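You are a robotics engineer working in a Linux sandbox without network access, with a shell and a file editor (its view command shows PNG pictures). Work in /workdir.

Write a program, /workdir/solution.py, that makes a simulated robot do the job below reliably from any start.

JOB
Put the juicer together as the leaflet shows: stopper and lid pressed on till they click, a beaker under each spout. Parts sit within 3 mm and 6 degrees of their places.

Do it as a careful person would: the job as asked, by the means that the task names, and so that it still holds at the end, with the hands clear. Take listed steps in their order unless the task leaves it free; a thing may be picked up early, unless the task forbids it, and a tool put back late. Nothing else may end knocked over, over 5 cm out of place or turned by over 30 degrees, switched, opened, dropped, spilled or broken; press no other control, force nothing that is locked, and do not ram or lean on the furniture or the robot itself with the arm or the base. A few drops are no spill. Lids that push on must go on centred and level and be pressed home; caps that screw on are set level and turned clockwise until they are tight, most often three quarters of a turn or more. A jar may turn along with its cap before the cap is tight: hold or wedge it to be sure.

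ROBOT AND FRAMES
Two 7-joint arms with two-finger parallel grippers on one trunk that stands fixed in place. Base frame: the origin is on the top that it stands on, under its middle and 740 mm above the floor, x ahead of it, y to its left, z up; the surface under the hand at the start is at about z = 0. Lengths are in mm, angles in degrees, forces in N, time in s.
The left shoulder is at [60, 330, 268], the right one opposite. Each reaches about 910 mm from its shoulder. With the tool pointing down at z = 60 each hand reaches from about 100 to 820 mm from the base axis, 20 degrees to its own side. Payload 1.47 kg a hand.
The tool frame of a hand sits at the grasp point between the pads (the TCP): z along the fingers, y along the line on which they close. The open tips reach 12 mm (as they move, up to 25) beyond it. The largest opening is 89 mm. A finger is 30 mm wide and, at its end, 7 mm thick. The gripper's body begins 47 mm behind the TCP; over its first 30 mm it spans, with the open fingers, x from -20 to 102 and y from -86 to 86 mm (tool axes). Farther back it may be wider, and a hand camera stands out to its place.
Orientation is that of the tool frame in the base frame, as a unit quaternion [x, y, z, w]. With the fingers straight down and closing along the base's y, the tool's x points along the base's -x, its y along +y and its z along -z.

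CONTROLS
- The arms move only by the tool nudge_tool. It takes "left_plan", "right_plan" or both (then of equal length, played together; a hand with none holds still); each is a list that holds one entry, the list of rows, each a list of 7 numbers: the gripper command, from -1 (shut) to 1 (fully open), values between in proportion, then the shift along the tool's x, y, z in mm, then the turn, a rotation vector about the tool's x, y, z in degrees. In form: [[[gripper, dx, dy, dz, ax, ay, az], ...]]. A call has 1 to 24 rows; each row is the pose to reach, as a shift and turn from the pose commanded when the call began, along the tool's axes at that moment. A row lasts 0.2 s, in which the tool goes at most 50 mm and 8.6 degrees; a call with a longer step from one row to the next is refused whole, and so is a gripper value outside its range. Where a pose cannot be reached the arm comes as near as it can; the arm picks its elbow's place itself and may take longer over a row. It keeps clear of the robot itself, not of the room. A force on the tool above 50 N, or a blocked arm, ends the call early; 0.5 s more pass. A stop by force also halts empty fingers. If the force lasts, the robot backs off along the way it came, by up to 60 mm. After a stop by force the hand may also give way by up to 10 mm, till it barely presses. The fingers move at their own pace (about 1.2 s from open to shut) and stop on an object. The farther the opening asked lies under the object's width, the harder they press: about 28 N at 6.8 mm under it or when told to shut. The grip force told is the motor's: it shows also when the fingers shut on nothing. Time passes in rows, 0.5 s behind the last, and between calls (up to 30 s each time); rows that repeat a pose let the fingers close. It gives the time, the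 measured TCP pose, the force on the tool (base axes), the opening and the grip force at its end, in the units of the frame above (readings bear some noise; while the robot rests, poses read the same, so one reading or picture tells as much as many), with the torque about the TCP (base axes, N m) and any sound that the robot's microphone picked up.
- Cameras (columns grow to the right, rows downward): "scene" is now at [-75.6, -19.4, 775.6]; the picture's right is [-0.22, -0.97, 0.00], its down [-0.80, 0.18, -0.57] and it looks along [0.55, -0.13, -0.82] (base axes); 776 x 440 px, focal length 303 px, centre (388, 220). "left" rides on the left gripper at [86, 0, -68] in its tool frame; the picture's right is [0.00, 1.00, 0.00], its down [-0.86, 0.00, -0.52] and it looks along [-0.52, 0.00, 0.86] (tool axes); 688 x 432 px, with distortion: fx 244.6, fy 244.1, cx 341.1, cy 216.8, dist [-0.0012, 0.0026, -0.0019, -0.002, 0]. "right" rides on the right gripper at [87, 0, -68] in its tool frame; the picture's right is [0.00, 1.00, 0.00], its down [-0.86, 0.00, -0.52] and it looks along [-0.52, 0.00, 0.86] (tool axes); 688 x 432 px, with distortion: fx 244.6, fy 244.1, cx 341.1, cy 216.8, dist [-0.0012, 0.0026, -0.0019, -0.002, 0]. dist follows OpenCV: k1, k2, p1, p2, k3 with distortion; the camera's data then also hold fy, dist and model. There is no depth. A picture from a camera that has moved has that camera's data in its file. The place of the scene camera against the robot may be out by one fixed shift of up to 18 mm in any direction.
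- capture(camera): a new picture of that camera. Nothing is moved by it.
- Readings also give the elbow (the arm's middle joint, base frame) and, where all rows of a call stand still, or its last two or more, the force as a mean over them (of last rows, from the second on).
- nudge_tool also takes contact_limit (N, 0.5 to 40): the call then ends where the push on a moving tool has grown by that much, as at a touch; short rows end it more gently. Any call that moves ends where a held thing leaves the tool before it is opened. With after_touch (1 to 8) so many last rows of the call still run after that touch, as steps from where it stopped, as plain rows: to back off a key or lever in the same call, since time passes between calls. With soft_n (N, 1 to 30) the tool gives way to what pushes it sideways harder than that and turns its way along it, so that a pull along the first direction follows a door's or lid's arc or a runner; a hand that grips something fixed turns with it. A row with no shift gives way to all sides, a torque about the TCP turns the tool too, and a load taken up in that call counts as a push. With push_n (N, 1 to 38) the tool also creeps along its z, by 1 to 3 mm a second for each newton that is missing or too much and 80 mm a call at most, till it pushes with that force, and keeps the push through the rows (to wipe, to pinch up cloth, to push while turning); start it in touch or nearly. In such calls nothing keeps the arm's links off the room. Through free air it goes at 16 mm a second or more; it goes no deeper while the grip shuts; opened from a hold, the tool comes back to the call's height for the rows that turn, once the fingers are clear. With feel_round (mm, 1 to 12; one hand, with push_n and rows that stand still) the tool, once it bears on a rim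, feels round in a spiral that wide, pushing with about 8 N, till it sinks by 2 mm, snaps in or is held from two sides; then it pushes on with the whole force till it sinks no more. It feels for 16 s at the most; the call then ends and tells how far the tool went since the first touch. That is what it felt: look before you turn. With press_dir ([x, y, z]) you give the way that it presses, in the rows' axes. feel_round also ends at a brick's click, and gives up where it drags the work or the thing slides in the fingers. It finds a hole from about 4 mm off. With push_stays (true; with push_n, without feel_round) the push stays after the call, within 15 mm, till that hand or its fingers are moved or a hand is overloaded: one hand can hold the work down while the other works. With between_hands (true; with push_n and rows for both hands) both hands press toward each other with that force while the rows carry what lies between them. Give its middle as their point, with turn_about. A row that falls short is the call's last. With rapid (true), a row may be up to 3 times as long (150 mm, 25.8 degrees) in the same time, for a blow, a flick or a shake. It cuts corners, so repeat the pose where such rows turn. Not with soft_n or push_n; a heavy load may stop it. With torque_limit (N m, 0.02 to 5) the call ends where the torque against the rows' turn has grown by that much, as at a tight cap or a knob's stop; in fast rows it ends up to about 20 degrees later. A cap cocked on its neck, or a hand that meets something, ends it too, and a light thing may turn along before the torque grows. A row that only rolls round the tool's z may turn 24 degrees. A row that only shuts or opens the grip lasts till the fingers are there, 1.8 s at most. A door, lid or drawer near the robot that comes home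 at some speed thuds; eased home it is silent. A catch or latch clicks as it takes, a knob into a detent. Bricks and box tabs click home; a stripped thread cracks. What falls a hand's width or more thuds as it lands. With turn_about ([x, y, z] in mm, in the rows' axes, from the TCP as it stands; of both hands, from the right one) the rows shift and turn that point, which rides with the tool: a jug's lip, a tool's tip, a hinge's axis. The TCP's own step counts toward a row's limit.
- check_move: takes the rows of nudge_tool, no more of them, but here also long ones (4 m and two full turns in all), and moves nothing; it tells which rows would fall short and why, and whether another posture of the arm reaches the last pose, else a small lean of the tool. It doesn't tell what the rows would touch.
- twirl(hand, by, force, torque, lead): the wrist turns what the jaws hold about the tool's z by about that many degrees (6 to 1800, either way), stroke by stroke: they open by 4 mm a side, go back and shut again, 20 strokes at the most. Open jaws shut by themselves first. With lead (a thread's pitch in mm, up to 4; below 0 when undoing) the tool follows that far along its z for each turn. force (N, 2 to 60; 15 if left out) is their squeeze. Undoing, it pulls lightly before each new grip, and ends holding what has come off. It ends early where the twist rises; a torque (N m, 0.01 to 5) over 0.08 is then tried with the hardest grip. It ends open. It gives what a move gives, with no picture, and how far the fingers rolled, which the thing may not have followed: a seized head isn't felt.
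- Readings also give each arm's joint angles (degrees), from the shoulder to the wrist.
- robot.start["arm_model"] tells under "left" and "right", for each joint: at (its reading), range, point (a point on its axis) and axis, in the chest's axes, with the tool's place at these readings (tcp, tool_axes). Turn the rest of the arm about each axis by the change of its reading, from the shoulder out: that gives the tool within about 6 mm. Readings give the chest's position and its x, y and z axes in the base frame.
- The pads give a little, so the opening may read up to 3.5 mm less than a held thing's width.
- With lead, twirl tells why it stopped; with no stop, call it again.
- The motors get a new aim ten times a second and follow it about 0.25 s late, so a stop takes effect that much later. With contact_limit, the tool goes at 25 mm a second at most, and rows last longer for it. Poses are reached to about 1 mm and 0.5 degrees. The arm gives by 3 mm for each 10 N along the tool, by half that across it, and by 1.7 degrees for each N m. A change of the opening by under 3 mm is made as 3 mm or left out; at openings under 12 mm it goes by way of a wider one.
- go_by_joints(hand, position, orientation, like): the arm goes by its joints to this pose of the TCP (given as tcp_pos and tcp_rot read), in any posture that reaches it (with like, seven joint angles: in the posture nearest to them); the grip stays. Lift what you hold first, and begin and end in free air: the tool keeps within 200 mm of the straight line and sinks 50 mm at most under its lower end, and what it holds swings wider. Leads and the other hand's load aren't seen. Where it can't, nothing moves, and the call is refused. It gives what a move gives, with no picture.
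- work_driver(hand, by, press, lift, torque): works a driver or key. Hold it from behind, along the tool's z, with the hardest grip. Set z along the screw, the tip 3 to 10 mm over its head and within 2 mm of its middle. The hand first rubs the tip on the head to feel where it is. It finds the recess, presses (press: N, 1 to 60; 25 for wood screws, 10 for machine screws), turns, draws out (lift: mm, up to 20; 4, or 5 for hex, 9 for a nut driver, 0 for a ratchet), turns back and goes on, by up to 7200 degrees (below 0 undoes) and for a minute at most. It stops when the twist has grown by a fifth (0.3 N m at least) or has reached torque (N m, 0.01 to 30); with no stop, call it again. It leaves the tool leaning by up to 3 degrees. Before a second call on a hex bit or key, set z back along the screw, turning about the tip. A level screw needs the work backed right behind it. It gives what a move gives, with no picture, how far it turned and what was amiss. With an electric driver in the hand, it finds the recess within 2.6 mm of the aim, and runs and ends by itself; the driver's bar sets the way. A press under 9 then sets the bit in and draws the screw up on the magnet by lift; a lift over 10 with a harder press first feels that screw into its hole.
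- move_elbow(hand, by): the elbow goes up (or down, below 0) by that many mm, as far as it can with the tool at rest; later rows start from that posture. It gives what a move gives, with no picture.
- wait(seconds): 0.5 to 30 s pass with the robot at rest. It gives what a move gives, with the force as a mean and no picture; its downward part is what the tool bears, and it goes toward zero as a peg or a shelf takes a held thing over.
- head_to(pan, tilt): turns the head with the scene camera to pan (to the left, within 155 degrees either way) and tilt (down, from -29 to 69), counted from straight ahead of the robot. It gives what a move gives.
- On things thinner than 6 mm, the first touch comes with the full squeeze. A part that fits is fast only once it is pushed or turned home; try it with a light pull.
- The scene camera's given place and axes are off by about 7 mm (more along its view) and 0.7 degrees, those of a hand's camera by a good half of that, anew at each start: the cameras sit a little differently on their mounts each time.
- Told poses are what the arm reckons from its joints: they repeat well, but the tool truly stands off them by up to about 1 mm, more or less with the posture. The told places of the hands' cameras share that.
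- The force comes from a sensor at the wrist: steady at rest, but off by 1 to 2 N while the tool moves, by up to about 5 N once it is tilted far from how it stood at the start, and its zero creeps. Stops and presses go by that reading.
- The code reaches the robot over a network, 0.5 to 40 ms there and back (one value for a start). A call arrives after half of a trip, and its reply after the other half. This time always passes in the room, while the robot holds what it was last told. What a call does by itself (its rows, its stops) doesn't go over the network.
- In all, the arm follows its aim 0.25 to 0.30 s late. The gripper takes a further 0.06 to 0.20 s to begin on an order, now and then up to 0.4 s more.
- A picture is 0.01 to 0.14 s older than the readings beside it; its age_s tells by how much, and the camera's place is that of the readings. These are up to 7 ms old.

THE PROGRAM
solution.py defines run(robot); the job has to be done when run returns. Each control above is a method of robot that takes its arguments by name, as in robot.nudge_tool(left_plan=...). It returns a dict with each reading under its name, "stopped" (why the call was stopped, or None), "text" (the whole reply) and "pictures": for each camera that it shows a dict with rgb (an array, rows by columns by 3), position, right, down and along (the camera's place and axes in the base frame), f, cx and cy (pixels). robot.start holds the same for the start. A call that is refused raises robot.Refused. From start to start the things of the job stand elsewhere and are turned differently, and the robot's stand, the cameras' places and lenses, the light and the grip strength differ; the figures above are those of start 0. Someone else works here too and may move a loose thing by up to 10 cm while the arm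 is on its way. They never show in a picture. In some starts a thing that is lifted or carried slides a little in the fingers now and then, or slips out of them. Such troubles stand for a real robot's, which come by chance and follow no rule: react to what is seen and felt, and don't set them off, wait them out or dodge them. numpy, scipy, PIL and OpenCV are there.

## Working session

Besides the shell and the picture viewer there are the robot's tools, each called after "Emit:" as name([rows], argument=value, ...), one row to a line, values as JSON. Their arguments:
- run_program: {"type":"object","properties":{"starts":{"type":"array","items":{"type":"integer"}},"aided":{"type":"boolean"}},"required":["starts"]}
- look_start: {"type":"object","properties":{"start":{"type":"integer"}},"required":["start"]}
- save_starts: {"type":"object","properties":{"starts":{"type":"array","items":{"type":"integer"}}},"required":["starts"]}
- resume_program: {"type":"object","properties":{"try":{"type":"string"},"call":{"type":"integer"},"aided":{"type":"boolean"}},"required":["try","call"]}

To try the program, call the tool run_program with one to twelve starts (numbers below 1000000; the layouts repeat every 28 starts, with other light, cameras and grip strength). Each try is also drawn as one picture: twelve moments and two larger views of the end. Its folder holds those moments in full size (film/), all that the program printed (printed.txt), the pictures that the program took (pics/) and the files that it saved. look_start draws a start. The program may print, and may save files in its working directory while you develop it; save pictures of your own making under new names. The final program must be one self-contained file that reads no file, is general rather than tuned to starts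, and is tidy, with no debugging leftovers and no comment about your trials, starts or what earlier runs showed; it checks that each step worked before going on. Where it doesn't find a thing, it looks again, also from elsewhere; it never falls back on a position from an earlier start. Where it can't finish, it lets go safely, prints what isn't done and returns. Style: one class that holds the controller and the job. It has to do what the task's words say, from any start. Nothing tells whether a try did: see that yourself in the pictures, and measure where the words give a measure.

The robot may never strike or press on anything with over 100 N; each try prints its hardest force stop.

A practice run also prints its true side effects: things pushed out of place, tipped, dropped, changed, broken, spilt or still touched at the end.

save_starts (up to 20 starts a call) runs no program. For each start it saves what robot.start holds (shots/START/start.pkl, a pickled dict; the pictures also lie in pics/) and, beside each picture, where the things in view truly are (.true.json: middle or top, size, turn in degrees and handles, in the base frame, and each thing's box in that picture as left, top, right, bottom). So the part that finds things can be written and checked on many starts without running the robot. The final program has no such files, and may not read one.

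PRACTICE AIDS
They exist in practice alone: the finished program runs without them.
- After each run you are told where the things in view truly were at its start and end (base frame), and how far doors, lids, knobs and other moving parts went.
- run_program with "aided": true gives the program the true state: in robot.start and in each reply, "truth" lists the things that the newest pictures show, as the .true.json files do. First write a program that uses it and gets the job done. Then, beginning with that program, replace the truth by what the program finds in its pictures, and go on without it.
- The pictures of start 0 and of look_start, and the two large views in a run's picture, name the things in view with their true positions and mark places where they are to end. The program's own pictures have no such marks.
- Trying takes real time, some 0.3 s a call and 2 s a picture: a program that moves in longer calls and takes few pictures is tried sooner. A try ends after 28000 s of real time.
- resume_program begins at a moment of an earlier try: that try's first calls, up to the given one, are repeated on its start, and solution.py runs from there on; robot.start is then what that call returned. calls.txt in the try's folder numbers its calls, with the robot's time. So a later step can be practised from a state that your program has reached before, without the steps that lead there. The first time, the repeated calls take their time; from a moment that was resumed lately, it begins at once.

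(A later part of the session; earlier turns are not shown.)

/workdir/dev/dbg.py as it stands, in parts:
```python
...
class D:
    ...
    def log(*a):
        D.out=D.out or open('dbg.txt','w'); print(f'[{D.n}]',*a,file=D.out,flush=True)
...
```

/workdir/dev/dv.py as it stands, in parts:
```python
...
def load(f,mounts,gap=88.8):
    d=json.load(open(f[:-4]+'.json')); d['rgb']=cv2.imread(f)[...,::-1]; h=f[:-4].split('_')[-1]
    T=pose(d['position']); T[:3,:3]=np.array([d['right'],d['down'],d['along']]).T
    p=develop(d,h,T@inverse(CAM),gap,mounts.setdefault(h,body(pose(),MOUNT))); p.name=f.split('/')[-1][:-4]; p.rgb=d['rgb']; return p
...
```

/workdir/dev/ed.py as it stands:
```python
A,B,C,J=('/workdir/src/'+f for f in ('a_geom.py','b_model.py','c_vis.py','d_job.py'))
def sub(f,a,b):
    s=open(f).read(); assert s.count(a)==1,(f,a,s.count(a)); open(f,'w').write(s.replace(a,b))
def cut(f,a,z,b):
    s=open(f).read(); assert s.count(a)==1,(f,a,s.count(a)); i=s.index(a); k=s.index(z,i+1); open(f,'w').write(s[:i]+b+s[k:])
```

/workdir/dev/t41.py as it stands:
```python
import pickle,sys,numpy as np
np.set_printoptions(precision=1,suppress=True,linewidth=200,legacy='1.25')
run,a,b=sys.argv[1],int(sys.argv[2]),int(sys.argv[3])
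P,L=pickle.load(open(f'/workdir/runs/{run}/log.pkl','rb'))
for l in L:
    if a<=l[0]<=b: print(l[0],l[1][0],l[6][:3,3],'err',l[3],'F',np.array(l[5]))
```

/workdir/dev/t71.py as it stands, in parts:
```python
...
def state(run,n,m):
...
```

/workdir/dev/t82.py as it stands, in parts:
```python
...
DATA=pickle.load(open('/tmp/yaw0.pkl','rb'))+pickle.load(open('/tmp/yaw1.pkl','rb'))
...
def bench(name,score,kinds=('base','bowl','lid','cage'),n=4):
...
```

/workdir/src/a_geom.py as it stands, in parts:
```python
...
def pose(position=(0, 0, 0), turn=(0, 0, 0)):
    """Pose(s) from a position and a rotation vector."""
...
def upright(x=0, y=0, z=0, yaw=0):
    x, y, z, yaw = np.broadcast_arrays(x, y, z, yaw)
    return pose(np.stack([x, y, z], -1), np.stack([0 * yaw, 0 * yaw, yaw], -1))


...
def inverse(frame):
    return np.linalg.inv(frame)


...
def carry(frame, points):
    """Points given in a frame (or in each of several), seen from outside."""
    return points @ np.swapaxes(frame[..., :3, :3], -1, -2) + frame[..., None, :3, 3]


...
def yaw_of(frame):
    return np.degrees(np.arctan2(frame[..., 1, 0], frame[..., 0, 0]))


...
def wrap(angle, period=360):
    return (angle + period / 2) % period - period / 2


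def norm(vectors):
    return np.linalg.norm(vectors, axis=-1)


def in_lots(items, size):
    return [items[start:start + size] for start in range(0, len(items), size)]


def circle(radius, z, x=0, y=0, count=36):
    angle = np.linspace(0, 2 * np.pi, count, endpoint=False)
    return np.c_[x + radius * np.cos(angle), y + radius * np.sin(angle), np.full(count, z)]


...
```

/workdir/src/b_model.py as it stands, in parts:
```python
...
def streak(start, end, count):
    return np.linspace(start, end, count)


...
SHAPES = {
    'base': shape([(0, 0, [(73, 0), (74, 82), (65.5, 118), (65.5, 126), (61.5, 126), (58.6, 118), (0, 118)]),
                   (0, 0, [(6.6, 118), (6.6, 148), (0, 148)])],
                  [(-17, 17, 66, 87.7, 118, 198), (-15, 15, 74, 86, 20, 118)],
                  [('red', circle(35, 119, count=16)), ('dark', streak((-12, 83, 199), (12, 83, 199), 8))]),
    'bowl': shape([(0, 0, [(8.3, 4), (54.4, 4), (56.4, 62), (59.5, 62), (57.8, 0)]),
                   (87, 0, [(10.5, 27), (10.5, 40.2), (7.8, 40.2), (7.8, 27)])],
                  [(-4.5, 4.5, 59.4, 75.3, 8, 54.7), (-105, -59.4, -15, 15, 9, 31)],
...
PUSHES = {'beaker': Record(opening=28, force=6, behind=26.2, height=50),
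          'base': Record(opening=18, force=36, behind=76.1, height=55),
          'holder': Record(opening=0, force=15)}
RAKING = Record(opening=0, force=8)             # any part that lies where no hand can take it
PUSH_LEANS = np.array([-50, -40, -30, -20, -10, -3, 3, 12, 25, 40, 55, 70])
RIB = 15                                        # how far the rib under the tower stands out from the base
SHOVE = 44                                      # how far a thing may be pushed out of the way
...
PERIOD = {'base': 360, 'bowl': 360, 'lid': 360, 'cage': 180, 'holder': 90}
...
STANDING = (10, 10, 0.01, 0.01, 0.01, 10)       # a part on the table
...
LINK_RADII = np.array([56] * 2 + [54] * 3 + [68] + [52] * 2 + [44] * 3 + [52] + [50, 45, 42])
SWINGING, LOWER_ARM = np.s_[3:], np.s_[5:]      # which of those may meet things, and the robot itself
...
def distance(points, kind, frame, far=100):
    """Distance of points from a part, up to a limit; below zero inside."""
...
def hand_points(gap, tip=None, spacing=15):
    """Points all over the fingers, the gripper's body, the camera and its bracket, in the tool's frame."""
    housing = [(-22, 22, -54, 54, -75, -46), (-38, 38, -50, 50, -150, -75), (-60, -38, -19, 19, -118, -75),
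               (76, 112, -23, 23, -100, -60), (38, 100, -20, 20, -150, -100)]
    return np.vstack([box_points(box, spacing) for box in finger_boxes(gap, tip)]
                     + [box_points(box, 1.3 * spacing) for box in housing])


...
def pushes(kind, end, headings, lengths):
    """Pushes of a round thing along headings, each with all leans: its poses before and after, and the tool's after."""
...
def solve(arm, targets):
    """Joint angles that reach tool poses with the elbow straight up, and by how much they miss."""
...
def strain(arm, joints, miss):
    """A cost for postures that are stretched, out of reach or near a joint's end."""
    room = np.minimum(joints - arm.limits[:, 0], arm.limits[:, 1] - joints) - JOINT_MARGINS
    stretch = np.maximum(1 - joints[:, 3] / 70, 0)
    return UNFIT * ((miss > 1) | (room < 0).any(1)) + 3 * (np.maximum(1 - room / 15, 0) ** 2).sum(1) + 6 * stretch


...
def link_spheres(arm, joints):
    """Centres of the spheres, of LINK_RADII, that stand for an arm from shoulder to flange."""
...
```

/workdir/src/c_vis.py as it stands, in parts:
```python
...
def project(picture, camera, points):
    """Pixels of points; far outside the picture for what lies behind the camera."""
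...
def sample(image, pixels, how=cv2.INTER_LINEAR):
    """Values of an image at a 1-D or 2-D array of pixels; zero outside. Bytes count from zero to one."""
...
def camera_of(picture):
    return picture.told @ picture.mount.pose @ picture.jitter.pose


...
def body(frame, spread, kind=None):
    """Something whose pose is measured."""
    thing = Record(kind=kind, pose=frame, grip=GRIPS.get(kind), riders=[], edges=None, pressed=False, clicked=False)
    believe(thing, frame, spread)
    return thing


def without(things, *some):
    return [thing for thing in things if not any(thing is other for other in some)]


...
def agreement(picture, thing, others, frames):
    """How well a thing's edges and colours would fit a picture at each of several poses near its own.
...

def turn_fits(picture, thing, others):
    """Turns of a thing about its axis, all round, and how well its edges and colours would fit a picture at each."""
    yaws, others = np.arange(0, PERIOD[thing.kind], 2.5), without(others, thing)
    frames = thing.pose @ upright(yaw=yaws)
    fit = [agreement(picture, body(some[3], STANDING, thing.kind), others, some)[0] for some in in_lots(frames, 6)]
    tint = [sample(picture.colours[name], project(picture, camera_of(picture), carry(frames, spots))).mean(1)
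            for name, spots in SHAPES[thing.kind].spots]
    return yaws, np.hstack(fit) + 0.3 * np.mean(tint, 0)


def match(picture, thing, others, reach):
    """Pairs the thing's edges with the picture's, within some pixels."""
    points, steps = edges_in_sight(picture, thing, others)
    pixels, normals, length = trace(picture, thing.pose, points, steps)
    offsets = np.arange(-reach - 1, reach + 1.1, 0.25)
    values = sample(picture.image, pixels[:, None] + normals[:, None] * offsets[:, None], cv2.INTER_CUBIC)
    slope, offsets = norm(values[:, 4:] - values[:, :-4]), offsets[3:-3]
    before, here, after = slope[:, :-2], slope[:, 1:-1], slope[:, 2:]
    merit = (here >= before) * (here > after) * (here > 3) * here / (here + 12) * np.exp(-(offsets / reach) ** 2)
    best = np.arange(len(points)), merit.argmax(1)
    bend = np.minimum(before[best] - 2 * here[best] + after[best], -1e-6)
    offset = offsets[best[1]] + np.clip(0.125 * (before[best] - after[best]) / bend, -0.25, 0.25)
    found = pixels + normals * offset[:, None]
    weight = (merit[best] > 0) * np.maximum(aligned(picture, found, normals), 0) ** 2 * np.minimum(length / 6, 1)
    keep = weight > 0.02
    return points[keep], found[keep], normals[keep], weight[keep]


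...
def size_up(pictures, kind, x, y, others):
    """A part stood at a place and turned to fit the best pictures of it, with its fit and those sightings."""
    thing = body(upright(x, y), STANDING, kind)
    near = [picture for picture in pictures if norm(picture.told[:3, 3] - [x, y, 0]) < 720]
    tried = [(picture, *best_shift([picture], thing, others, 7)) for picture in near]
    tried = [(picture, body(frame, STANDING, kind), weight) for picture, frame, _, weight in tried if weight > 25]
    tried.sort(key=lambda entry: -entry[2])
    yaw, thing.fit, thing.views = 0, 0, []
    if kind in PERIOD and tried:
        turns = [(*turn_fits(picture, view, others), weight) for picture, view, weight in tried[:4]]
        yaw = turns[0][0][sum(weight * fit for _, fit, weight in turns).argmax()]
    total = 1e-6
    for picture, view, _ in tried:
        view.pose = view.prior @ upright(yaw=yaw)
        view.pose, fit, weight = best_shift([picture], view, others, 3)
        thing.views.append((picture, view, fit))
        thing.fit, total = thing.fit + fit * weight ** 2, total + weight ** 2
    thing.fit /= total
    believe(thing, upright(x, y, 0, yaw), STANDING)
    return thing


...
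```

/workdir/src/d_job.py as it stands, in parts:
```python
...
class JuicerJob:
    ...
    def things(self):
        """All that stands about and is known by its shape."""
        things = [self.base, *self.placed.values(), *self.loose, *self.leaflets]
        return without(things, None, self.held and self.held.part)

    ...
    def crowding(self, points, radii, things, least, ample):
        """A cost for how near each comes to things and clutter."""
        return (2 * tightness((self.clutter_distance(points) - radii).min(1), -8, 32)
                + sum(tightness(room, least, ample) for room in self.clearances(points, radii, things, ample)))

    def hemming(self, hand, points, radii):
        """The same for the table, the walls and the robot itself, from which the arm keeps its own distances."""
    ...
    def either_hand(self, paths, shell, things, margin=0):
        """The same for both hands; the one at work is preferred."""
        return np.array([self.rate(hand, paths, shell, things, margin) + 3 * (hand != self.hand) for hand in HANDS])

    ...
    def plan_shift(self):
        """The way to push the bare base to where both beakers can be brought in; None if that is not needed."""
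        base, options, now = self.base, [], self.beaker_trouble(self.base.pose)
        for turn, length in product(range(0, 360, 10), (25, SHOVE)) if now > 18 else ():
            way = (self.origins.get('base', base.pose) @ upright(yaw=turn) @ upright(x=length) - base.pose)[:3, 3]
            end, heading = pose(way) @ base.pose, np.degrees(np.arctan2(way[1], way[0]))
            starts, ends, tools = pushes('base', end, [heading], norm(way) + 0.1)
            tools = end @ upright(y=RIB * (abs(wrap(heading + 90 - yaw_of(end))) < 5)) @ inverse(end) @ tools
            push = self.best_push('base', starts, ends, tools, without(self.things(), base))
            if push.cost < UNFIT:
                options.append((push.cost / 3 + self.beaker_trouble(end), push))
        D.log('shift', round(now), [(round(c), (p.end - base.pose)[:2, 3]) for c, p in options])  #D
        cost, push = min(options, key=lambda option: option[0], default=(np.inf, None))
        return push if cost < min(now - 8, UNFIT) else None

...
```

```bash
cd /workdir/dev; cat > t86.py <<'E'
from t71 import *
np.set_printoptions(precision=1)
j=state('030_start287',80,2); print(j.base.pose[:2,3],yaw_of(j.base.pose))
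base=j.base
dv.PUSH_LEANS=np.arange(-44,-18,2)
print(dv.PUSH_LEANS)
for turn,length,m in product((-94,-91.5,-90,-88,-86),(44,),(0,-2)):
    way=(base.pose@upright(yaw=turn)@upright(x=length)-base.pose)[:3,3]
    end,heading=pose(way)@base.pose,np.degrees(np.arctan2(way[1],way[0]))
    starts,ends,tools=pushes('base',end,[heading],norm(way)+0.1)
    tools=end@upright(y=RIB*(abs(wrap(heading+90-yaw_of(end)))<5))@inverse(end)@tools
    how=PUSHES['base']; shell,back=hand_points(how.opening),(starts-ends)[:,:3,3]; back*=1+14/norm(back)[:,None]; out=np.array([0,0,1])
    paths=pose(np.stack([0*back,back/2,back,back+40*out,back+80*out],1))@tools[:,None]
    others=without(j.things(),base)
    c=j.either_hand(paths,shell,others,m)[0]
    d=[distance(carry(inverse(f[:,None])@p,shell),'base',pose(),10).min((1,2)) for f,p in ((ends,paths[:,:1]),(starts,paths[:,2:]))]
    print(turn,m,'   rate',c.round(),'\n   end',d[0],'\n   start',d[1])
    if turn==-90 and m==0:
        arm=j.arms['right']; q,miss=solve(arm,paths[:,0]); print('strain0',strain(arm,q,miss)); q,miss=solve(arm,paths[:,-1]); print('strain4',strain(arm,q,miss)); print(q[7].round())
        sp=link_spheres(arm,q); print('links',j.crowding(sp[:,SWINGING],LINK_RADII[SWINGING],others,6,30),j.hemming('right',sp[:,LOWER_ARM],LINK_RADII[LOWER_ARM]))
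        pts=carry(paths,shell).reshape(len(paths),-1,3); print('hand',j.crowding(pts,0,others,1,12),j.hemming('right',pts,0))
E
OMP_NUM_THREADS=1 python3 t86.py
```

```text
[ 198.4 -490.3] 125.98546400684822
[-44 -42 -40 -38 -36 -34 -32 -30 -28 -26 -24 -22 -20]
-94 0    rate [279. 261. 247. 234. 283. 270. 258. 249. 241. 236.  31.  26.  22.] 
   end [-1.9 -1.9 -1.9 -1.9 -1.9 -1.9 -1.8 -1.8 -1.8 -1.7 -1.7 -5.2 -9. ] 
   start [10.  10.  10.  10.  10.  10.  10.  10.  10.  10.  10.   8.7  5. ]
-94 -2    rate [274. 257. 243. 291. 276. 264. 253. 244. 237. 232.  28.  23.  19.] 
   end [-1.9 -1.9 -1.9 -1.9 -1.9 -1.9 -1.8 -1.8 -1.8 -1.7 -1.7 -5.2 -9. ] 
   start [10.  10.  10.  10.  10.  10.  10.  10.  10.  10.  10.   8.7  5. ]
-91.5 0    rate [268. 252. 239. 279. 266. 254. 245. 237.  31.  27.  23.  19.  15.] 
   end [-1.4 -1.4 -1.4 -1.4 -1.3 -1.3 -1.3 -1.3 -1.2 -1.2 -1.3 -5.1 -8.8] 
   start [10.  10.  10.  10.  10.  10.  10.  10.  10.  10.  10.   8.9  5.1]
-91.5 -2    rate [263. 248. 236. 272. 260. 249. 240. 233.  28.  24.  20.  16.  13.] 
   end [-1.4 -1.4 -1.4 -1.4 -1.3 -1.3 -1.3 -1.3 -1.2 -1.2 -1.3 -5.1 -8.8] 
   start [10.  10.  10.  10.  10.  10.  10.  10.  10.  10.  10.   8.9  5.1]
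-90 0    rate [261. 246. 234. 268. 256. 245. 237.  30.  25.  22.  18.  15.  12.] 
   end [-1.1 -1.1 -1.1 -1.1 -1.1 -1.1 -1.  -1.  -1.  -0.9 -1.3 -5.1 -8.8] 
   start [10.  10.  10.  10.  10.  10.  10.  10.  10.  10.  10.   8.9  5.2]
strain0 [0.  0.  0.  0.  0.  0.  0.1 0.2 0.3 0.5 0.7 0.9 1.1]
strain4 [0. 0. 0. 0. 0. 0. 0. 0. 0. 0. 0. 0. 0.]
[-100.  -23.    0.  154.   21.   73.   33.]
links [260.7 246.2 234.3  23.6  15.1   8.4   3.8   0.9   0.    0.    0.    0.    0. ] [0. 0. 0. 0. 0. 0. 0. 0. 0. 0. 0. 0. 0.]
hand [253.5 250.7 247.6 244.2 240.6 236.9 233.   29.   25.1  21.2  17.4  13.9  10.6] [0. 0. 0. 0. 0. 0. 0. 0. 0. 0. 0. 0. 0.]
-90 -2    rate [256. 242. 275. 262. 250. 240.  33.  27.  23.  19.  16.  13.  10.] 
   end [-1.1 -1.1 -1.1 -1.1 -1.1 -1.1 -1.  -1.  -1.  -0.9 -1.3 -5.1 -8.8] 
   start [10.  10.  10.  10.  10.  10.  10.  10.  10.  10.  10.   8.9  5.2]
-88 0    rate [251. 238. 265. 253. 243.  34.  27.  22.  19.  16.  13.  10.   8.] 
   end [-1.5 -1.5 -1.5 -1.5 -1.4 -1.4 -1.4 -1.4 -1.3 -1.3 -1.3 -5.1 -8.9] 
   start [10.  10.  10.  10.  10.  10.  10.  10.  10.  10.  10.   8.9  5.1]
-88 -2    rate [247. 235. 259. 248.  38.  30.  24.  19.  16.  13.  11.   8.   6.] 
   end [-1.5 -1.5 -1.5 -1.5 -1.4 -1.4 -1.4 -1.4 -1.3 -1.3 -1.3 -5.1 -8.9] 
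   start [10.  10.  10.  10.  10.  10.  10.  10.  10.  10.  10.   8.9  5.1]
-86 0    rate [241.  61.  50.  40.  31.  24.  19.  15.  13.  10.   8.   6.   4.] 
   end [-1.9 -1.9 -1.9 -1.9 -1.9 -1.9 -1.8 -1.8 -1.8 -1.7 -1.7 -5.2 -9. ] 
   start [10.  10.  10.  10.  10.  10.  10.  10.  10.  10.  10.   8.7  5. ]
-86 -2    rate [237.  55.  44.  35.  27.  21.  16.  13.  11.   9.   7.   5.   3.] 
   end [-1.9 -1.9 -1.9 -1.9 -1.9 -1.9 -1.8 -1.8 -1.8 -1.7 -1.7 -5.2 -9. ] 
   start [10.  10.  10.  10.  10.  10.  10.  10.  10.  10.  10.   8.7  5. ]
```

```bash
cd /workdir/dev; cat > t85.py <<'E'
import t82; from t82 import *
ALL=list(DATA); BASE=pickle.load(open('/tmp/yawb0.pkl','rb'))+pickle.load(open('/tmp/yawb1.pkl','rb'))
DATA[:]=[d for d in ALL if d['kind']!='base']+BASE
for g in (0.3,0.5):
  for b in (0,0.15):
    bench(f'four{g} {b}',lambda v,k:(v['fit']-b)*v['length']+v['length'].mean()*g*np.mean([((t-0.5)*f).mean(1) for t,f in zip(v['tint'][:4],v['free'])],0))
E
python3 t85.py; grep -n "\.spots\|\.flanks" ../src/*.py
```

```text
four0.3 0 base 114 bad 0 pct [0.31 0.39 0.56] [(0.18, '287', 1), (0.29, '259', 1), (0.3, '227', 1), (0.33, '147', 1), (0.34, '175', 1)]
four0.3 0 bowl 114 bad 0 pct [0.29 0.35 0.43] [(0.24, '60', 1), (0.25, '60', 1), (0.28, '284', 1), (0.32, '85', 0), (0.33, '76', 1)]
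four0.3 0 lid 114 bad 0 pct [0.25 0.33 0.67] [(0.2, '63', 3), (0.21, '203', 3), (0.24, '175', 5), (0.29, '147', 5), (0.3, '63', 5)]
four0.3 0 cage 114 bad 0 pct [0.55 0.7  0.8 ] [(0.34, '59', 1), (0.5, '290', 1), (0.54, '283', 1), (0.55, '59', 1), (0.61, '178', 1)]
four0.3 0.15 base 114 bad 0 pct [0.29 0.38 0.56] [(0.14, '287', 1), (0.27, '259', 1), (0.28, '227', 1), (0.29, '147', 1), (0.31, '175', 1)]
four0.3 0.15 bowl 114 bad 0 pct [0.3  0.36 0.43] [(0.24, '60', 1), (0.25, '60', 1), (0.29, '284', 1), (0.34, '230', 0), (0.34, '76', 1)]
four0.3 0.15 lid 114 bad 0 pct [0.28 0.34 0.66] [(0.21, '63', 3), (0.24, '203', 3), (0.27, '175', 5), (0.31, '236', 5), (0.31, '277', 0)]
four0.3 0.15 cage 114 bad 0 pct [0.54 0.7  0.8 ] [(0.34, '59', 1), (0.49, '290', 1), (0.54, '283', 1), (0.55, '59', 1), (0.6, '178', 1)]
four0.5 0 base 114 bad 0 pct [0.32 0.36 0.52] [(0.2, '287', 1), (0.24, '227', 1), (0.32, '64', 1), (0.33, '259', 1), (0.34, '147', 1)]
four0.5 0 bowl 114 bad 0 pct [0.29 0.35 0.41] [(0.24, '60', 1), (0.25, '60', 1), (0.29, '284', 1), (0.31, '85', 0), (0.32, '230', 0)]
four0.5 0 lid 114 bad 0 pct [0.24 0.36 0.7 ] [(0.18, '63', 3), (0.2, '203', 3), (0.23, '175', 5), (0.29, '147', 5), (0.29, '236', 5)]
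four0.5 0 cage 114 bad 0 pct [0.67 0.75 0.84] [(0.54, '59', 1), (0.57, '290', 1), (0.67, '283', 1), (0.67, '178', 1), (0.68, '59', 1)]
four0.5 0.15 base 114 bad 0 pct [0.31 0.35 0.52] [(0.17, '287', 1), (0.22, '227', 1), (0.31, '147', 1), (0.31, '259', 1), (0.31, '64', 1)]
four0.5 0.15 bowl 114 bad 0 pct [0.3  0.36 0.42] [(0.24, '60', 1), (0.25, '60', 1), (0.29, '284', 1), (0.33, '230', 0), (0.33, '85', 0)]
four0.5 0.15 lid 114 bad 0 pct [0.26 0.36 0.7 ] [(0.19, '63', 3), (0.23, '203', 3), (0.25, '175', 5), (0.28, '236', 5), (0.29, '231', 2)]
four0.5 0.15 cage 114 bad 0 pct [0.66 0.75 0.84] [(0.55, '59', 1), (0.57, '290', 1), (0.66, '178', 1), (0.67, '283', 1), (0.68, '59', 1)]
../src/c_vis.py:225:        for name, spots in SHAPES[thing.kind].flanks if has_fallen(thing) else SHAPES[thing.kind].spots:
../src/c_vis.py:278:            for name, spots in SHAPES[thing.kind].spots]
```

```bash
cd /workdir; PYTHONPATH=dev python3 - <<'E'
from ed import *
sub(B,"""                  [('red', circle(35, 119, count=16)), ('dark', streak((-12, 83, 199), (12, 83, 199), 8))]),
""","""                  [('red', circle(35, 119, count=16)), ('dark', streak((-12, 83, 199), (12, 83, 199), 8))]
                  + [(name, streak((0, 77, 135), (0, 77, 190), 8)) for name in ('dark', 'red')]),
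""")
sub(B,"PUSH_LEANS = np.array([-50, -40, -30, -20, -10, -3, 3, 12, 25, 40, 55, 70])","PUSH_LEANS = np.array([-50, -40, -32, -26, -20, -10, -3, 3, 12, 25, 40, 55, 70])")
cut(C,"def turn_fits(","def match(",'''def turn_fits(picture, thing, others):
    """Turns of a thing about its axis, all round, and how much speaks for each: what is hidden does not."""
    yaws, others = np.arange(0, PERIOD[thing.kind], 2.5), without(others, thing)
    frames, tint = thing.pose @ upright(yaw=yaws), []
    fit, length = zip(*(agreement(picture, body(some[3], STANDING, thing.kind), others, some)
                        for some in in_lots(frames, 6)))
    for name, spots in SHAPES[thing.kind].spots:
        pixels = project(picture, camera_of(picture), carry(frames, spots))
        tint.append(((sample(picture.colours[name], pixels) - 0.5) * sample(picture.free, pixels)).mean(1))
    return yaws, (np.hstack(fit) - 0.15) * np.repeat(length, 6) + 0.5 * np.mean(length) * np.mean(tint, 0)


''')
sub(C,"""        turns = [(*turn_fits(picture, view, others), weight) for picture, view, weight in tried[:4]]
        yaw = turns[0][0][sum(weight * fit for _, fit, weight in turns).argmax()]
""","""        yaws, fit = np.mean([turn_fits(picture, view, others) for picture, view, _ in tried[:4]], 0)
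        yaw = yaws[fit.argmax()]
""")
sub(J,"""        for turn, length in product(range(0, 360, 10), (25, SHOVE)) if now > 18 else ():
            way = (self.origins.get('base', base.pose) @ upright(yaw=turn) @ upright(x=length) - base.pose)[:3, 3]
""","""        origin = upright(*self.origins.get('base', base.pose)[:2, 3], 0, yaw_of(base.pose))
        for turn, length in product(range(0, 360, 10), (25, SHOVE)) if now > 18 else ():
            way = (origin @ upright(yaw=turn) @ upright(x=length) - base.pose)[:3, 3]
""")
E
sed -n '/^def turn_fits/,/^def match/p' src/c_vis.py; grep -n "turn_fits" src/*.py; sed -n '/^def in_lots/,/^def /p' src/*.py; grep -n -B3 -A12 "STOPPED" runs/030_start280/dbg.txt | grep -v "held thing left" | cut -c1-220 | head -120
```

```text
def turn_fits(picture, thing, others):
    """Turns of a thing about its axis, all round, and how much speaks for each: what is hidden does not."""
    yaws, others = np.arange(0, PERIOD[thing.kind], 2.5), without(others, thing)
    frames, tint = thing.pose @ upright(yaw=yaws), []
    fit, length = zip(*(agreement(picture, body(some[3], STANDING, thing.kind), others, some)
                        for some in in_lots(frames, 6)))
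    for name, spots in SHAPES[thing.kind].spots:
        pixels = project(picture, camera_of(picture), carry(frames, spots))
        tint.append(((sample(picture.colours[name], pixels) - 0.5) * sample(picture.free, pixels)).mean(1))
    return yaws, (np.hstack(fit) - 0.15) * np.repeat(length, 6) + 0.5 * np.mean(length) * np.mean(tint, 0)


def match(picture, thing, others, reach):
src/c_vis.py:272:def turn_fits(picture, thing, others):
src/c_vis.py:444:        yaws, fit = np.mean([turn_fits(picture, view, others) for picture, view, _ in tried[:4]], 0)
src/d_job.py:436:            yaws, fit = turn_fits(picture, thing, others)
def in_lots(items, size):
    return [items[start:start + size] for start in range(0, len(items), size)]


def circle(radius, z, x=0, y=0, count=36):
35-[85] shift 125 [(213, array([ 5.2, 27.3])), (273, array([10.7, 45.4])), (199, array([ 1. , 28.2])), (250, array([ 3.2, 47. ])), (200, array([-3.4, 28.3])), (216, array([-4.4, 47.3])), (189, array([-7.7, 27.7])), (186,
36-[89] track base l [89] fit 0.85 w 1349 [-1.1  0.  -0.   0.   0.  -0.1]
37-[90] track base l [90] fit 0.82 w 1361 [ 0.5 -0.6  0.   0.   0.   0.3]
38:[93] STOPPED nudge_tool stopped in row 11 (left hand): the force on the tool passed its limit at 50 N (the readings are from after the stop); the commanded pose is now the measured one [482.3 -73.1  73.2]
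39-[133] recognise holder 0.81@[ 435.9 -290.6    8. ]t0
40-[133] survey wall [745, 995] {'right': array([ 0.2,  5.3, -9.8,  0.1, -0.4, -0.1]), 'left': array([ -1.3,   2.1, -11.7,   0.2,  -0.1,  -0.3])}
41-[133]      base 0.77@[ 531.8 -151.2   99. ]t0 74.0 next []
42-[133]      stopper 0.88@[ 369.3 -199.4   13. ]t0 0.0 next [-0.4]
43-[133]      strainer 0.87@[455.6  31.5  42.5]t0 -0.0 next []
44-[133]      beaker 0.79@[ 245.4 -570.1   50. ]t0 0.0 next [0.18, 0.23, 0.12, 0.23]
45-[133]      auger 0.75@[264.5 276.8  49. ]t0 -0.0 next [0.3, 0.23]
46-[133]      pusher 0.70@[418.  174.2  39. ]t0 -0.0 next [0.31, 0.16, 0.16]
47-[133]      cage 0.69@[277.5  40.4  35.5]t0 114.9 next [0.12, 0.13, 0.09]
48-[133]      beaker 0.69@[415.2 291.5  50. ]t0 -0.0 next [0.18, 0.23, 0.12, 0.23]
49-[133]      bowl 0.66@[ 234.2 -372.5   31. ]t0 111.1 next [0.19, 0.2, 0.08]
50-[133]      lid 0.65@[ 490.6 -449.5   57.5]t0 138.4 next [0.19, 0.19, 0.26]
--
155-[329]   press 249.3 12.2
156-[330] heard snap
157-[330]   press 246.7 11.9
159-[332] == done lid clock 602.7 real 1032 cpu 185
160-[332]    base [ 532.5 -151.2] 73.9
161-[332] plan pusher taking [0. 2.] setting [0.8 1.9]
162-[332]   -> right 0.8 lean 0 True
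163-[336] track pusher r [336] fit 0.75 w 319 [-0.2  0.6 -0.   0.  -0.  -0. ]
164-[339] track pusher r [339] fit 0.68 w 352 [ 0.1 -0.2 -0.   0.  -0.   0. ]
165-[344] held pusher gap 49.3 first 0.82 [ 0.5 -0.3  0.1  0.5  0.   0. ]
166-[348] held pusher gap 49.3 steady 0.73 [ 0.  -0.1 -0.2 -0.1 -0.1  0. ]
167-[348] carry pusher 0.8 turn 255 [ 0.  0. 44.] [ 0.  0. 44.]
168-[352] held pusher gap 49.3 steady 0.64 [ 0.3  0.   0.2  0.1 -0.2 -0. ]
169-[352] held pusher gap 49.3 SLID 0.72 [ 1.4  0.3 -1.2 -1.7 -3.5 -0.3]
170-[352] track base+ r [352] fit 0.60 w 1358 [-0.7 -0.2 -0.  -0.  -0.  -0. ]
```

```bash
cd /workdir; sed -n 12,36p runs/030_start280/dbg.txt | sed -E 's/array//g' | cut -c1-1500; sed -n 51,56p runs/030_start280/dbg.txt | sed -E 's/array//g' | cut -c1-900; python3 dev/t41.py 030_start280 86 100; grep -n -A1 "^9[0-6] " runs/030_start280/calls.txt | head -12;  grep -E "^\[[0-9]+\] (shift|== done|sits)" runs/030_start280/dbg.txt | cut -c1-120
```

```text
[29]      bowl 0.67@[ 234.4 -372.5   31. ]t0 111.3 next [0.21, 0.23, 0.12]
[29]      cage 0.64@[277.5  40.2  35.5]t0 115.0 next [0.08, 0.07, 0.06]
[29]      leaflet [546. 199.] 0.0
[29]      leaflet [545.  693.5] 0.0
[33] track base l [33] fit 0.76 w 1146 [-0.9 -0.7 -0.   0.   0.   0. ]
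[34] track holder l [34] fit 0.45 w 29 [-4.8 -5.4  0.   0.   0.   0.6]
[40] shift 132 [(220, ([ 7.3, 23.9])), (285, ([12.8, 42.1])), (201, ([ 3. , 24.8])), (257, ([ 5.3, 43.7])), (195, ([-1.3, 25. ])), (221, ([-2.4, 43.9])), (190, ([-5.7, 24.4])), (191, ([-10. ,  42.9])), (180, ([-9.8, 23. ])), (167, ([-17.3,  40.5])), (167, ([-13.6,  20.9])), (147, ([-24. ,  36.9])), (123, ([-23. ,  -9.8])), (126, ([-40.5, -17.3])), (116, ([ -7.3, -23.9])), (117, ([-12.8, -42.1])), (114, ([ -3. , -24.8])), (114, ([ -5.3, -43.7])), (13, ([  1.3, -25. ])), (12, ([  2.4, -43.9])), (7, ([  5.7, -24.4])), (7, ([ 10. , -42.9])), (7, ([  9.8, -23. ])), (7, ([ 17.3, -40.5])), (7, ([ 13.6, -20.9])), (7, ([ 24. , -36.9])), (10, ([ 17.1, -18.3])), (9, ([ 30.1, -32.1])), (117, ([23.9, -7.3])), (110, ([ 42.1, -12.8])), (270, ([24.4,  5.7])), (301, ([42.9, 10. ])), (296, ([23. ,  9.8])), (362, ([40.5, 17.3])), (226, ([20.9, 13.6])), (422, ([36.9, 24. ])), (231, ([18.3, 17.1])), (432, ([32.1, 30.1])), (230, ([15., 20.])), (451, ([26.4, 35.2])), (239, ([11.3, 22.3])), (344, ([19.9, 39.2]))]
[45] track base l [45] fit 0.83 w 1370 [ 0.  -0.4  0.   0.   0.   0.1]
[46] track base l [46] fit 0.84 w 1370 [-0.  0.  0.  0.  0. -0.]
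[85] recognise holder 0.82@[ 435.7 -290.6    8. ]t0
[85] survey wall [745, 995] {'right': ([ 0.2,  5.3, -9.7,  0.1, -0.4, -0.1]), 'left': ([ -1.4,   1.9, -11.7,   0.2,  -0.1,  -0.3])}
[85]      base 0.79@[ 528.7 -146.6   99. ]t0 73.8 next []
[85]      strainer 0.88@[455.6  31.5  42.5]t0 -0.0 next []
[85]      stopper 0.86@[ 369.  -199.2   13. ]t0 0.0 next [-0.48, -0.35]
[85]      beaker 0.82@[ 245.1 -570.3   50. ]t0 0.0 next [0.14, 0.16, 0.16, 0.18]
[85]      auger 0.73@[264.4 276.6  49. ]t0 -0.0 next [0.23, 0.22]
[85]      pusher 0.72@[418.3 174.3  39. ]t0 0.0 next [0.31, 0.16, 0.2]
[85]      beaker 0.71@[415.  291.3  50. ]t0 0.0 next [0.14, 0.16, 0.16, 0.18]
[85]      lid 0.68@[ 490.5 -449.3   57.5]t0 138.7 next [0.2, 0.2, 0.3]
[85]      bowl 0.66@[ 234.  -372.4   31. ]t0 111.2 next [0.23, 0.2, 0.04]
[85]      cage 0.65@[277.5  40.3  35.5]t0 114.9 next [0.07, 0.12, 0.09]
[85]      leaflet [546. 199.] 0.0
[85]      leaflet [545.  693.5] 0.4
[85] shift 125 [(213, ([ 5.2, 27.3])), (273, ([10.7, 45.4])), (199, ([ 1. , 28.2])), (250, ([ 3.2, 47. ])), (200, ([-3.4, 28.3])), (216, ([-4.4, 47.3])), (189, ([-7.7, 27.7])), (186, ([-12. ,  46.2])), (175, ([-11.9,  26.3])), (162, ([-19.3,  43.8])), (163, ([-15.7,  24.3])), (144, ([-26.1,  40.2])), (153, ([-19.1,  21.6])), (130, ([-32.1,  35.5])), (24, ([-23. , -10.3])), (24, ([-38.9, -20.7])), (8, ([ -5.1, -21.5])), (10, ([ -7.3, -40.3])), (7, ([ -0.7, -21.6])), (7, ([  0.3, -40.6])), (7, ([  3.6, -21. ])), (7, ([  7.9, -39.5])), (7, ([  7.8, -19.6])), (7, ([ 15.2, -37.1])), (7, ([ 11.6, -17.6])), (7, ([ 22. , -33.5])), (10, ([ 15. , -14.9])), (7, ([ 28. , -28.8])), (110, ([40. , -9.5])), (248, ([22.9,  4.7])), (272, ([22.3,  9. ])), (303, ([40.8, 13.3])), (294, ([20.9, 13.2])), (365, ([38.4, 20.6])), (228, ([18.9, 17. ])), (428,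 ([34.8, 27.4])), (222, ([16.2, 20.4])), (440, ([30.1, 33.4])), (234, ([13. , 23.3])), (435, ([24.4, 38.5])), (231, ([ 9.3, 25.6])), (344, ([17.9, 42.6]))]
[89] track base l [89] fit 0.85 w 1349 [-1.1  0.  -0.   0.   0.  -0.1]
[133]      leaflet [545.5 199. ] 0.0
[133]      leaflet [545.  693.5] 0.4
[133] plan bowl taking [2.7 0.6] setting [0.  0.3]
[133]   -> right 3.1 lean -15 True
[139] track bowl r [139] fit 0.68 w 1521 [ 1.6  0.6 -0.   0.   0.   0.5]
[142] track bowl r [142] fit 0.68 w 1463 [-0.4  0.1  0.   0.  -0.  -0. ]
87 l [500.3  -5.3 183.3] err [ 0.2  0.4 -0.7 -0.   0.3 -0.1] F [0.2 0.5 0. ]
88 l [469.5 -57.2 153.6] err [-0.6  0.4 -0.4  0.1  0.1 -0. ] F [ 0.6  0.4 -0.4]
91 l [470.  -57.3 154. ] err [-0.1  0.3 -0.  -0.   0.  -0. ] F [0.6 0.4 0. ]
92 l [470.2 -57.6  73.5] err [ 0.1  0.  -0.5 -0.   0.  -0. ] F [0.3 0.5 0.3]
94 l [470.  -58.2  73.4] err [-0.1 -0.6 -0.6 -0.2 -0.   0.2] F [0.  0.5 0.2]
95 l [469.5 -57.4 153.2] err [-0.6  0.2 -0.8 -0.2 -0.   0.2] F [0.4 0.3 0.2]
96 l [469.5 -57.3 153.5] err [-0.6  0.3 -0.5 -0.1  0.   0.2] F [0.4 0.2 0.4]
97 l [499.6  -5.  183.7] err [ 0.1  0.3  0.2 -0.2 -0.1  0. ] F [ 0.4  0.4 -0.3]
98 l [566.5 417.8 317.6] err [ 0.2 -0.8 -1.2  0.1  0.  -0.1] F [0.5 0.2 0.2]
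99 l [280.  687.6 449.6] err [ 0.  -0.4 -0.4  0.1  0.1  0.1] F [0.3 0.5 0.1]
100 l [251.2 739.  420.1] err [ 1.2 -1.   0.1  0.   0.1 -0. ] F [0.4 0.1 0. ]
90:90 237.0 s capture
91:91 237.9 s nudge_tool
92:92 241.8 s nudge_tool
93:93 244.6 s nudge_tool
94:94 245.6 s nudge_tool
95:95 247.5 s nudge_tool
96:96 248.3 s nudge_tool
97-97 250.0 s go_by_joints
[40] shift 132 [(220, array([ 7.3, 23.9])), (285, array([12.8, 42.1])), (201, array([ 3. , 24.8])), (257, array([ 5.3, 4
[85] shift 125 [(213, array([ 5.2, 27.3])), (273, array([10.7, 45.4])), (199, array([ 1. , 28.2])), (250, array([ 3.2, 4
[165] sits bowl 1 [-0.1  0.2 -0.3] tilt 0.4 turn 0.2
[165] == done bowl clock 379.3 real 705 cpu 169
[202] == done stopper clock 421.7 real 771 cpu 172
[231] sits cage 1 [-0.1 -0.8  0.1] tilt 0.1 turn -1.9
[231] == done cage clock 460.2 real 826 cpu 175
[260] sits strainer 1 [-0.1 -0.3  0.2] tilt 0.1 turn 105.0
[260] == done strainer clock 498.4 real 882 cpu 178
[289] sits auger 1 [-0.  -0.3  0.1] tilt 0.3 turn 0.0
[289] == done auger clock 539.1 real 940 cpu 181
[318] sits lid 1 [-0.2 -0.6  0.3] tilt 0.5 turn 0.8
[332] == done lid clock 602.7 real 1032 cpu 185
[363] sits pusher 1 [-0.6  0.3 -1.1] tilt 1.3 turn -105.0
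[363] == done pusher clock 640.5 real 1084 cpu 188
[399] sits beaker 2 [ -1.9 109.4   0. ] tilt 0.0 turn 61.1
[421] sits beaker 2 [-1.2 11.8  0. ] tilt 0.0 turn -0.0
[443] sits beaker 2 [ 0.1 -0.6  0. ] tilt 0.0 turn 0.0
[443] == done beaker clock 785.3 real 1239 cpu 200
[485] sits beaker 2 [-1.1 -0.7  0. ] tilt 0.0 turn -165.0
[485] == done beaker clock 851.4 real 1311 cpu 204
[497] sits beaker 2 [-0.  -0.5  0. ] tilt 0.0 turn -0.0
[497] == done beaker clock 874.9 real 1330 cpu 205
```

View /workdir/runs/030_start280/film.png

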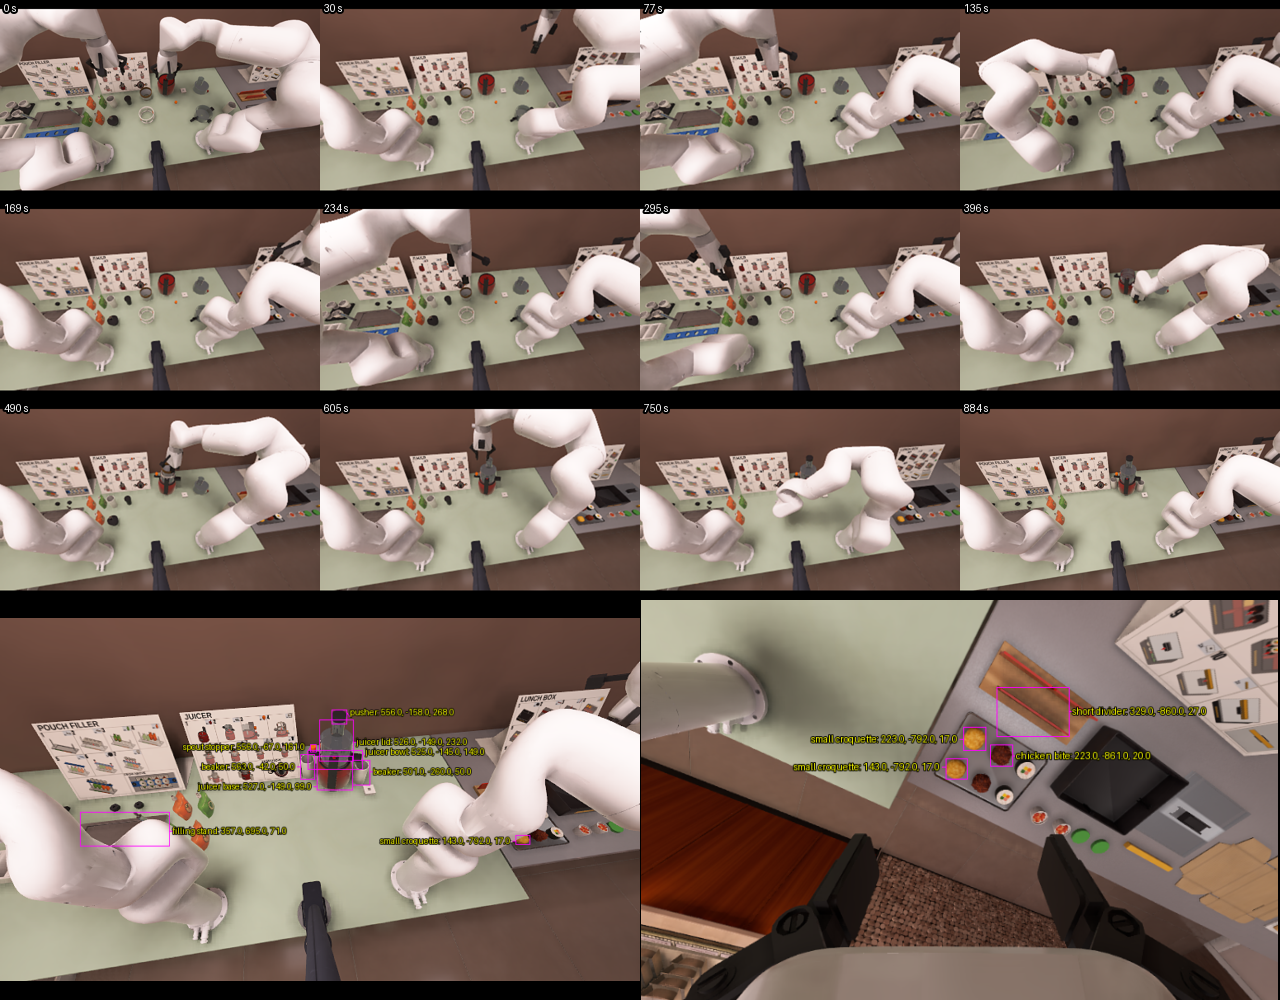

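```bash
cd /workdir; python3 dev/t41.py 030_start280 44 54; cat > dev/t87.py <<'E'
import pickle,glob,re,numpy as np
np.set_printoptions(precision=1,suppress=True,linewidth=200,legacy='1.25')
for f in sorted(glob.glob('/workdir/runs/*/log.pkl')):
    run=f.split('/')[3]; txt=open(f[:-7]+'dbg.txt').read()
    sh=[int(m[0]) for m in re.findall(r'\[(\d+)\] shift (\d+) \[\(',txt)]
    if not sh: continue
    P,L=pickle.load(open(f,'rb')); b=re.findall(r'base \d\.\d+@(\[.*?\])',txt)
    for n in sh:
        big=[l for l in L if n<l[0]<n+16 and np.linalg.norm(l[5])>8]
        print(run,n,[(l[0],np.array(l[5]),l[3][:3]) for l in big])
    print('     ',b)
E
python3 dev/t87.py | sed -E 's/array//g'; cat dev/exp_drag.py | head -40
```

```text
47 l [468.7 -54.6 153.8] err [ 0.2 -0.6 -0.2  0.1  0.  -0.3] F [ 0.3  0.3 -0.1]
48 l [468.4 -54.3  74.1] err [-0.1 -0.3  0.1  0.1  0.  -0.3] F [ 0.3  0.2 -0.1]
50 l [468.3 -53.7  75.1] err [-0.2  0.3  1.1 -0.1 -0.5  0.4] F [ 0.4  0.1 -0.1]
51 l [467.7 -53.7 154.9] err [-0.8  0.3  0.9 -0.  -0.4  0.4] F [ 0.3  0.3 -0.6]
52 l [467.9 -53.8 155.6] err [-0.6  0.2  1.6 -0.  -0.4  0.4] F [ 0.3  0.2 -0.2]
53 l [497.8  -2.  185.9] err [-0.1 -0.2  0.3 -0.1  0.1 -0. ] F [ 0.5  0.6 -0.7]
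54 l [563.7 421.  320.2] err [-0.7  1.6  0.7 -0.4  0.  -0.1] F [0.5 0.3 0. ]
def run(robot):
    j=JuicerJob(robot)
    def truth(r):
        t=[t for t in r['truth'] if t['name']=='juicer base']
        return t[0] if t else None
    t=truth(robot.start); print(t)
    j.base=body(upright(*t['centre'][:2],0,t['yaw'])@upright(0,-5.4),KNOWN,'base')
    def show(tag):
        r=robot.capture(camera='scene'); t=truth(r); rd=j.reading
        print(tag,'tcp',j.tool('right')[:3,3],'F',rd['right_contact_force'],'T',rd['right_ft_torque'],'gap',j.gap('right'),t and (t['centre'],t['yaw'],t['tilt']))
    for lift,move in ((0,(-30,0)),(4,(0,-30)),(8,(30,20))):
        tools=j.base.pose@tool_pose((0,0,123+tip_reach(13)),np.array([60,90,120,150,180,-150,-120,-90,-60]))
        paths=upright(z=np.array([0,50,110]))@tools[:,None]
        c=j.rate('right',paths,hand_points(30),j.things()); print(c)
        T=tools[c.argmin()]
        j.travel('right',raised(T,110),30)
        j.feel_along('right',[raised(T,30),T]); j.grip('right',0); show('gripped')
        if lift: j.glide('right',raised(T,lift),2); show('lifted')
        for s in (0.25,0.5,0.75,1):
            j.glide('right',upright(move[0]*s,move[1]*s,lift)@T,2); show(f'drag {s}')
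        j.glide('right',upright(*move,0)@T,2); j.grip('right',30); show('open')
        j.trail.clear(); j.glide('right',upright(*move,110)@T)
        t=truth(robot.capture(camera='scene')) or t; print(t)
        j.base.pose=upright(*t['centre'][:2],0,t['yaw'])@upright(0,-5.4)Traceback (most recent call last):
  File "/workdir/dev/t87.py", line 4, in <module>
    run=f.split('/')[3]; txt=open(f[:-7]+'dbg.txt').read()
                             ~~~~^^^^^^^^^^^^^^^^^^
FileNotFoundError: [Errno 2] No such file or directory: '/workdir/runs/010_start0/dbg.txt'
```

```bash
cd /workdir; sed -i "s/^    run=f.split('\/')\[3\]; txt=/    if not glob.glob(f[:-7]+'dbg.txt'): continue\n    run=f.split('\/')[3]; txt=/" dev/t87.py; python3 dev/t87.py | sed -E 's/array//g'; sed -n 46,52p runs/030_start280/calls.txt
```

```text
018_start56 63 [(72, ([-0.4, 13.1, -1.2]), ([-2. , 10.2,  1.1]))]
      ['[ 526.9 -142.9   99. ]', '[ 526.7 -158.3   99. ]']
018_start83 29 [(40, ([11.3, -8.9, -0.8]), ([ 6.3, -8.2,  3.4]))]
      ['[ 561.6 -250.9   99. ]', '[ 534.6 -232.3   99. ]']
020_start140 81 [(90, ([-6.4, 13.3,  1. ]), ([-4.4, 11.2,  2. ]))]
      ['[ 526.9 -143.    99. ]', '[ 532.9 -154.6   99. ]']
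020_start142 29 []
020_start142 73 []
      ['[ 186.6 -147.7   99. ]', '[ 190.2 -149.3   99. ]', '[ 190.6 -149.7   99. ]']
020_start147 30 []
      ['[ 196.3 -489.4   99. ]']
020_start148 28 []
      ['[242.  139.3  99. ]']
020_start163 29 []
      ['[220.6 -75.5  99. ]', '[239.  -71.7  99. ]']
023_start168 40 [(49, ([-4.4, 16.8,  3.3]), ([ 1.7, 10.8, -1.6]))]
      ['[ 527.5 -142.4   99. ]', '[ 535.3 -165.2   99. ]']
023_start170 30 []
      ['[ 186.7 -146.8   99. ]', '[ 233.8 -157.6   99. ]']
023_start175 30 [(42, ([ -7.2, -14.5,   3.9]), ([ -2.6, -10.5,   3.8]))]
      ['[ 198.1 -488.6   99. ]', '[ 219.7 -449.7   99. ]']
023_start191 30 [(43, ([-15.6,  -5.5,   2.5]), ([-9.5, -5.4,  3.2]))]
      ['[221.4 -75.8  99. ]', '[260.9 -58.6  99. ]']
025_start196 55 [(64, ([-9.6, 13.7,  3.2]), ([-5.2, 10.8,  1.7]))]
      ['[ 527.5 -143.4   99. ]', '[ 551.5 -177.2   99. ]']
025_start198 29 []
      ['[ 186.5 -148.3   99. ]', '[ 233.1 -158.2   99. ]']
025_start203 30 [(42, ([ -7.9, -14.6,   5.8]), ([ -2.4, -10.3,   4.4]))]
      ['[ 197.8 -489.5   99. ]', '[ 218.4 -449.8   99. ]']
025_start219 29 [(42, ([-16.9,  -6.3,   4.8]), ([-9.3, -6. ,  3.1]))]
      ['[221.2 -75.6  99. ]', '[260.7 -59.   99. ]']
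027_start224 40 []
027_start224 84 [(92, ([-1.4, 16.6,  4.4]), ([ 4.7, 12.6, -1.1]))]
      ['[ 527.1 -142.4   99. ]', '[ 531.2 -149.8   99. ]', '[ 534.8 -172.1   99. ]']
027_start226 29 [(42, ([-17. ,   3.2,   4.3]), ([-4.6,  2.9,  2.6]))]
      ['[ 187.4 -146.5   99. ]', '[ 234.8 -156.5   99. ]']
027_start231 30 [(42, ([-11.8,  -9.5,   3.1]), ([-4.4, -6.7,  3.3]))]
      ['[ 198.9 -489.4   99. ]', '[ 240.6 -461.8   99. ]']
027_start232 28 []
      ['[243.  138.7  99. ]', '[281.4 155.4  99. ]']
027_start251 29 [(38, ([  9.9, -13.7,   3.6]), ([  6.3, -11.3,   3.9]))]
      ['[ 562.8 -249.6   99. ]', '[ 536.4 -219.5   99. ]']
028_start252 56 [(65, ([-3.2,  9.1,  0.1]), ([-4.1, 10.4,  1.9]))]
      ['[ 526.7 -141.    99. ]', '[ 543.1 -179.2   99. ]']
028_start254 30 [(43, ([-16.4,   4.3,   1.3]), ([-4.2,  3.6,  2.4]))]
      ['[ 187.4 -146.6   99. ]', '[ 230.2 -155.8   99. ]']
028_start259 30 [(42, ([-12.8,  -8.7,   2.2]), ([-4.2, -6.7,  2.8])), (43, ([-10.5,  -9.5,   1.9]), ([-3.1, -6.3,  2.9]))]
      ['[ 198.8 -488.9   99. ]', '[ 237.7 -463.9   99. ]']
028_start260 28 [(36, ([-16.9,  -5.8,   4.9]), ([-3.5, -1.6,  0.6]))]
      ['[241.7 137.9  99. ]', '[280.6 154.1  99. ]']
028_start275 30 [(43, ([-12.9,  -7.1,   0.2]), ([-8.6, -5.1,  2.8]))]
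      ['[220.2 -75.1  99. ]', '[254.9 -57.3  99. ]']
029_start254 30 [(43, ([-18.2,   2.2,   1.4]), ([-4.3,  3.1,  2.3]))]
      ['[ 187.5 -146.6   99. ]', '[ 231.4 -155.9   99. ]']
029_start260 28 [(36, ([-15.8,  -6.2,   3.5]), ([-3.9, -1.1,  0.8]))]
      ['[241.9 138.   99. ]', '[280.2 154.2  99. ]']
029_start275 30 [(43, ([-13.9,  -6.7,   0.5]), ([-8.7, -5. ,  2.5]))]
      ['[220.4 -75.1  99. ]', '[260.7 -54.8  99. ]']
030_start280 40 []
030_start280 85 []
      ['[ 526.6 -143.2   99. ]', '[ 528.7 -146.6   99. ]', '[ 531.8 -151.2   99. ]']
030_start282 30 [(43, ([-16.2,   3.7,   3.4]), ([-4.2,  3.1,  2.4]))]
      ['[ 187.3 -146.6   99. ]', '[ 230.4 -155.5   99. ]']
030_start287 30 []
030_start287 73 []
      ['[ 198.2 -490.2   99. ]', '[ 198.4 -490.3   99. ]']
030_start288 28 [(36, ([-16.6,  -6.9,   3.4]), ([-3.4, -1.1,  1.2]))]
      ['[243.5 138.1  99. ]', '[284.  155.5  99. ]']
46 133.7 s capture
47 134.5 s nudge_tool
48 138.3 s nudge_tool
49 140.9 s nudge_tool
50 141.9 s nudge_tool
51 143.8 s nudge_tool
52 144.6 s nudge_tool
```

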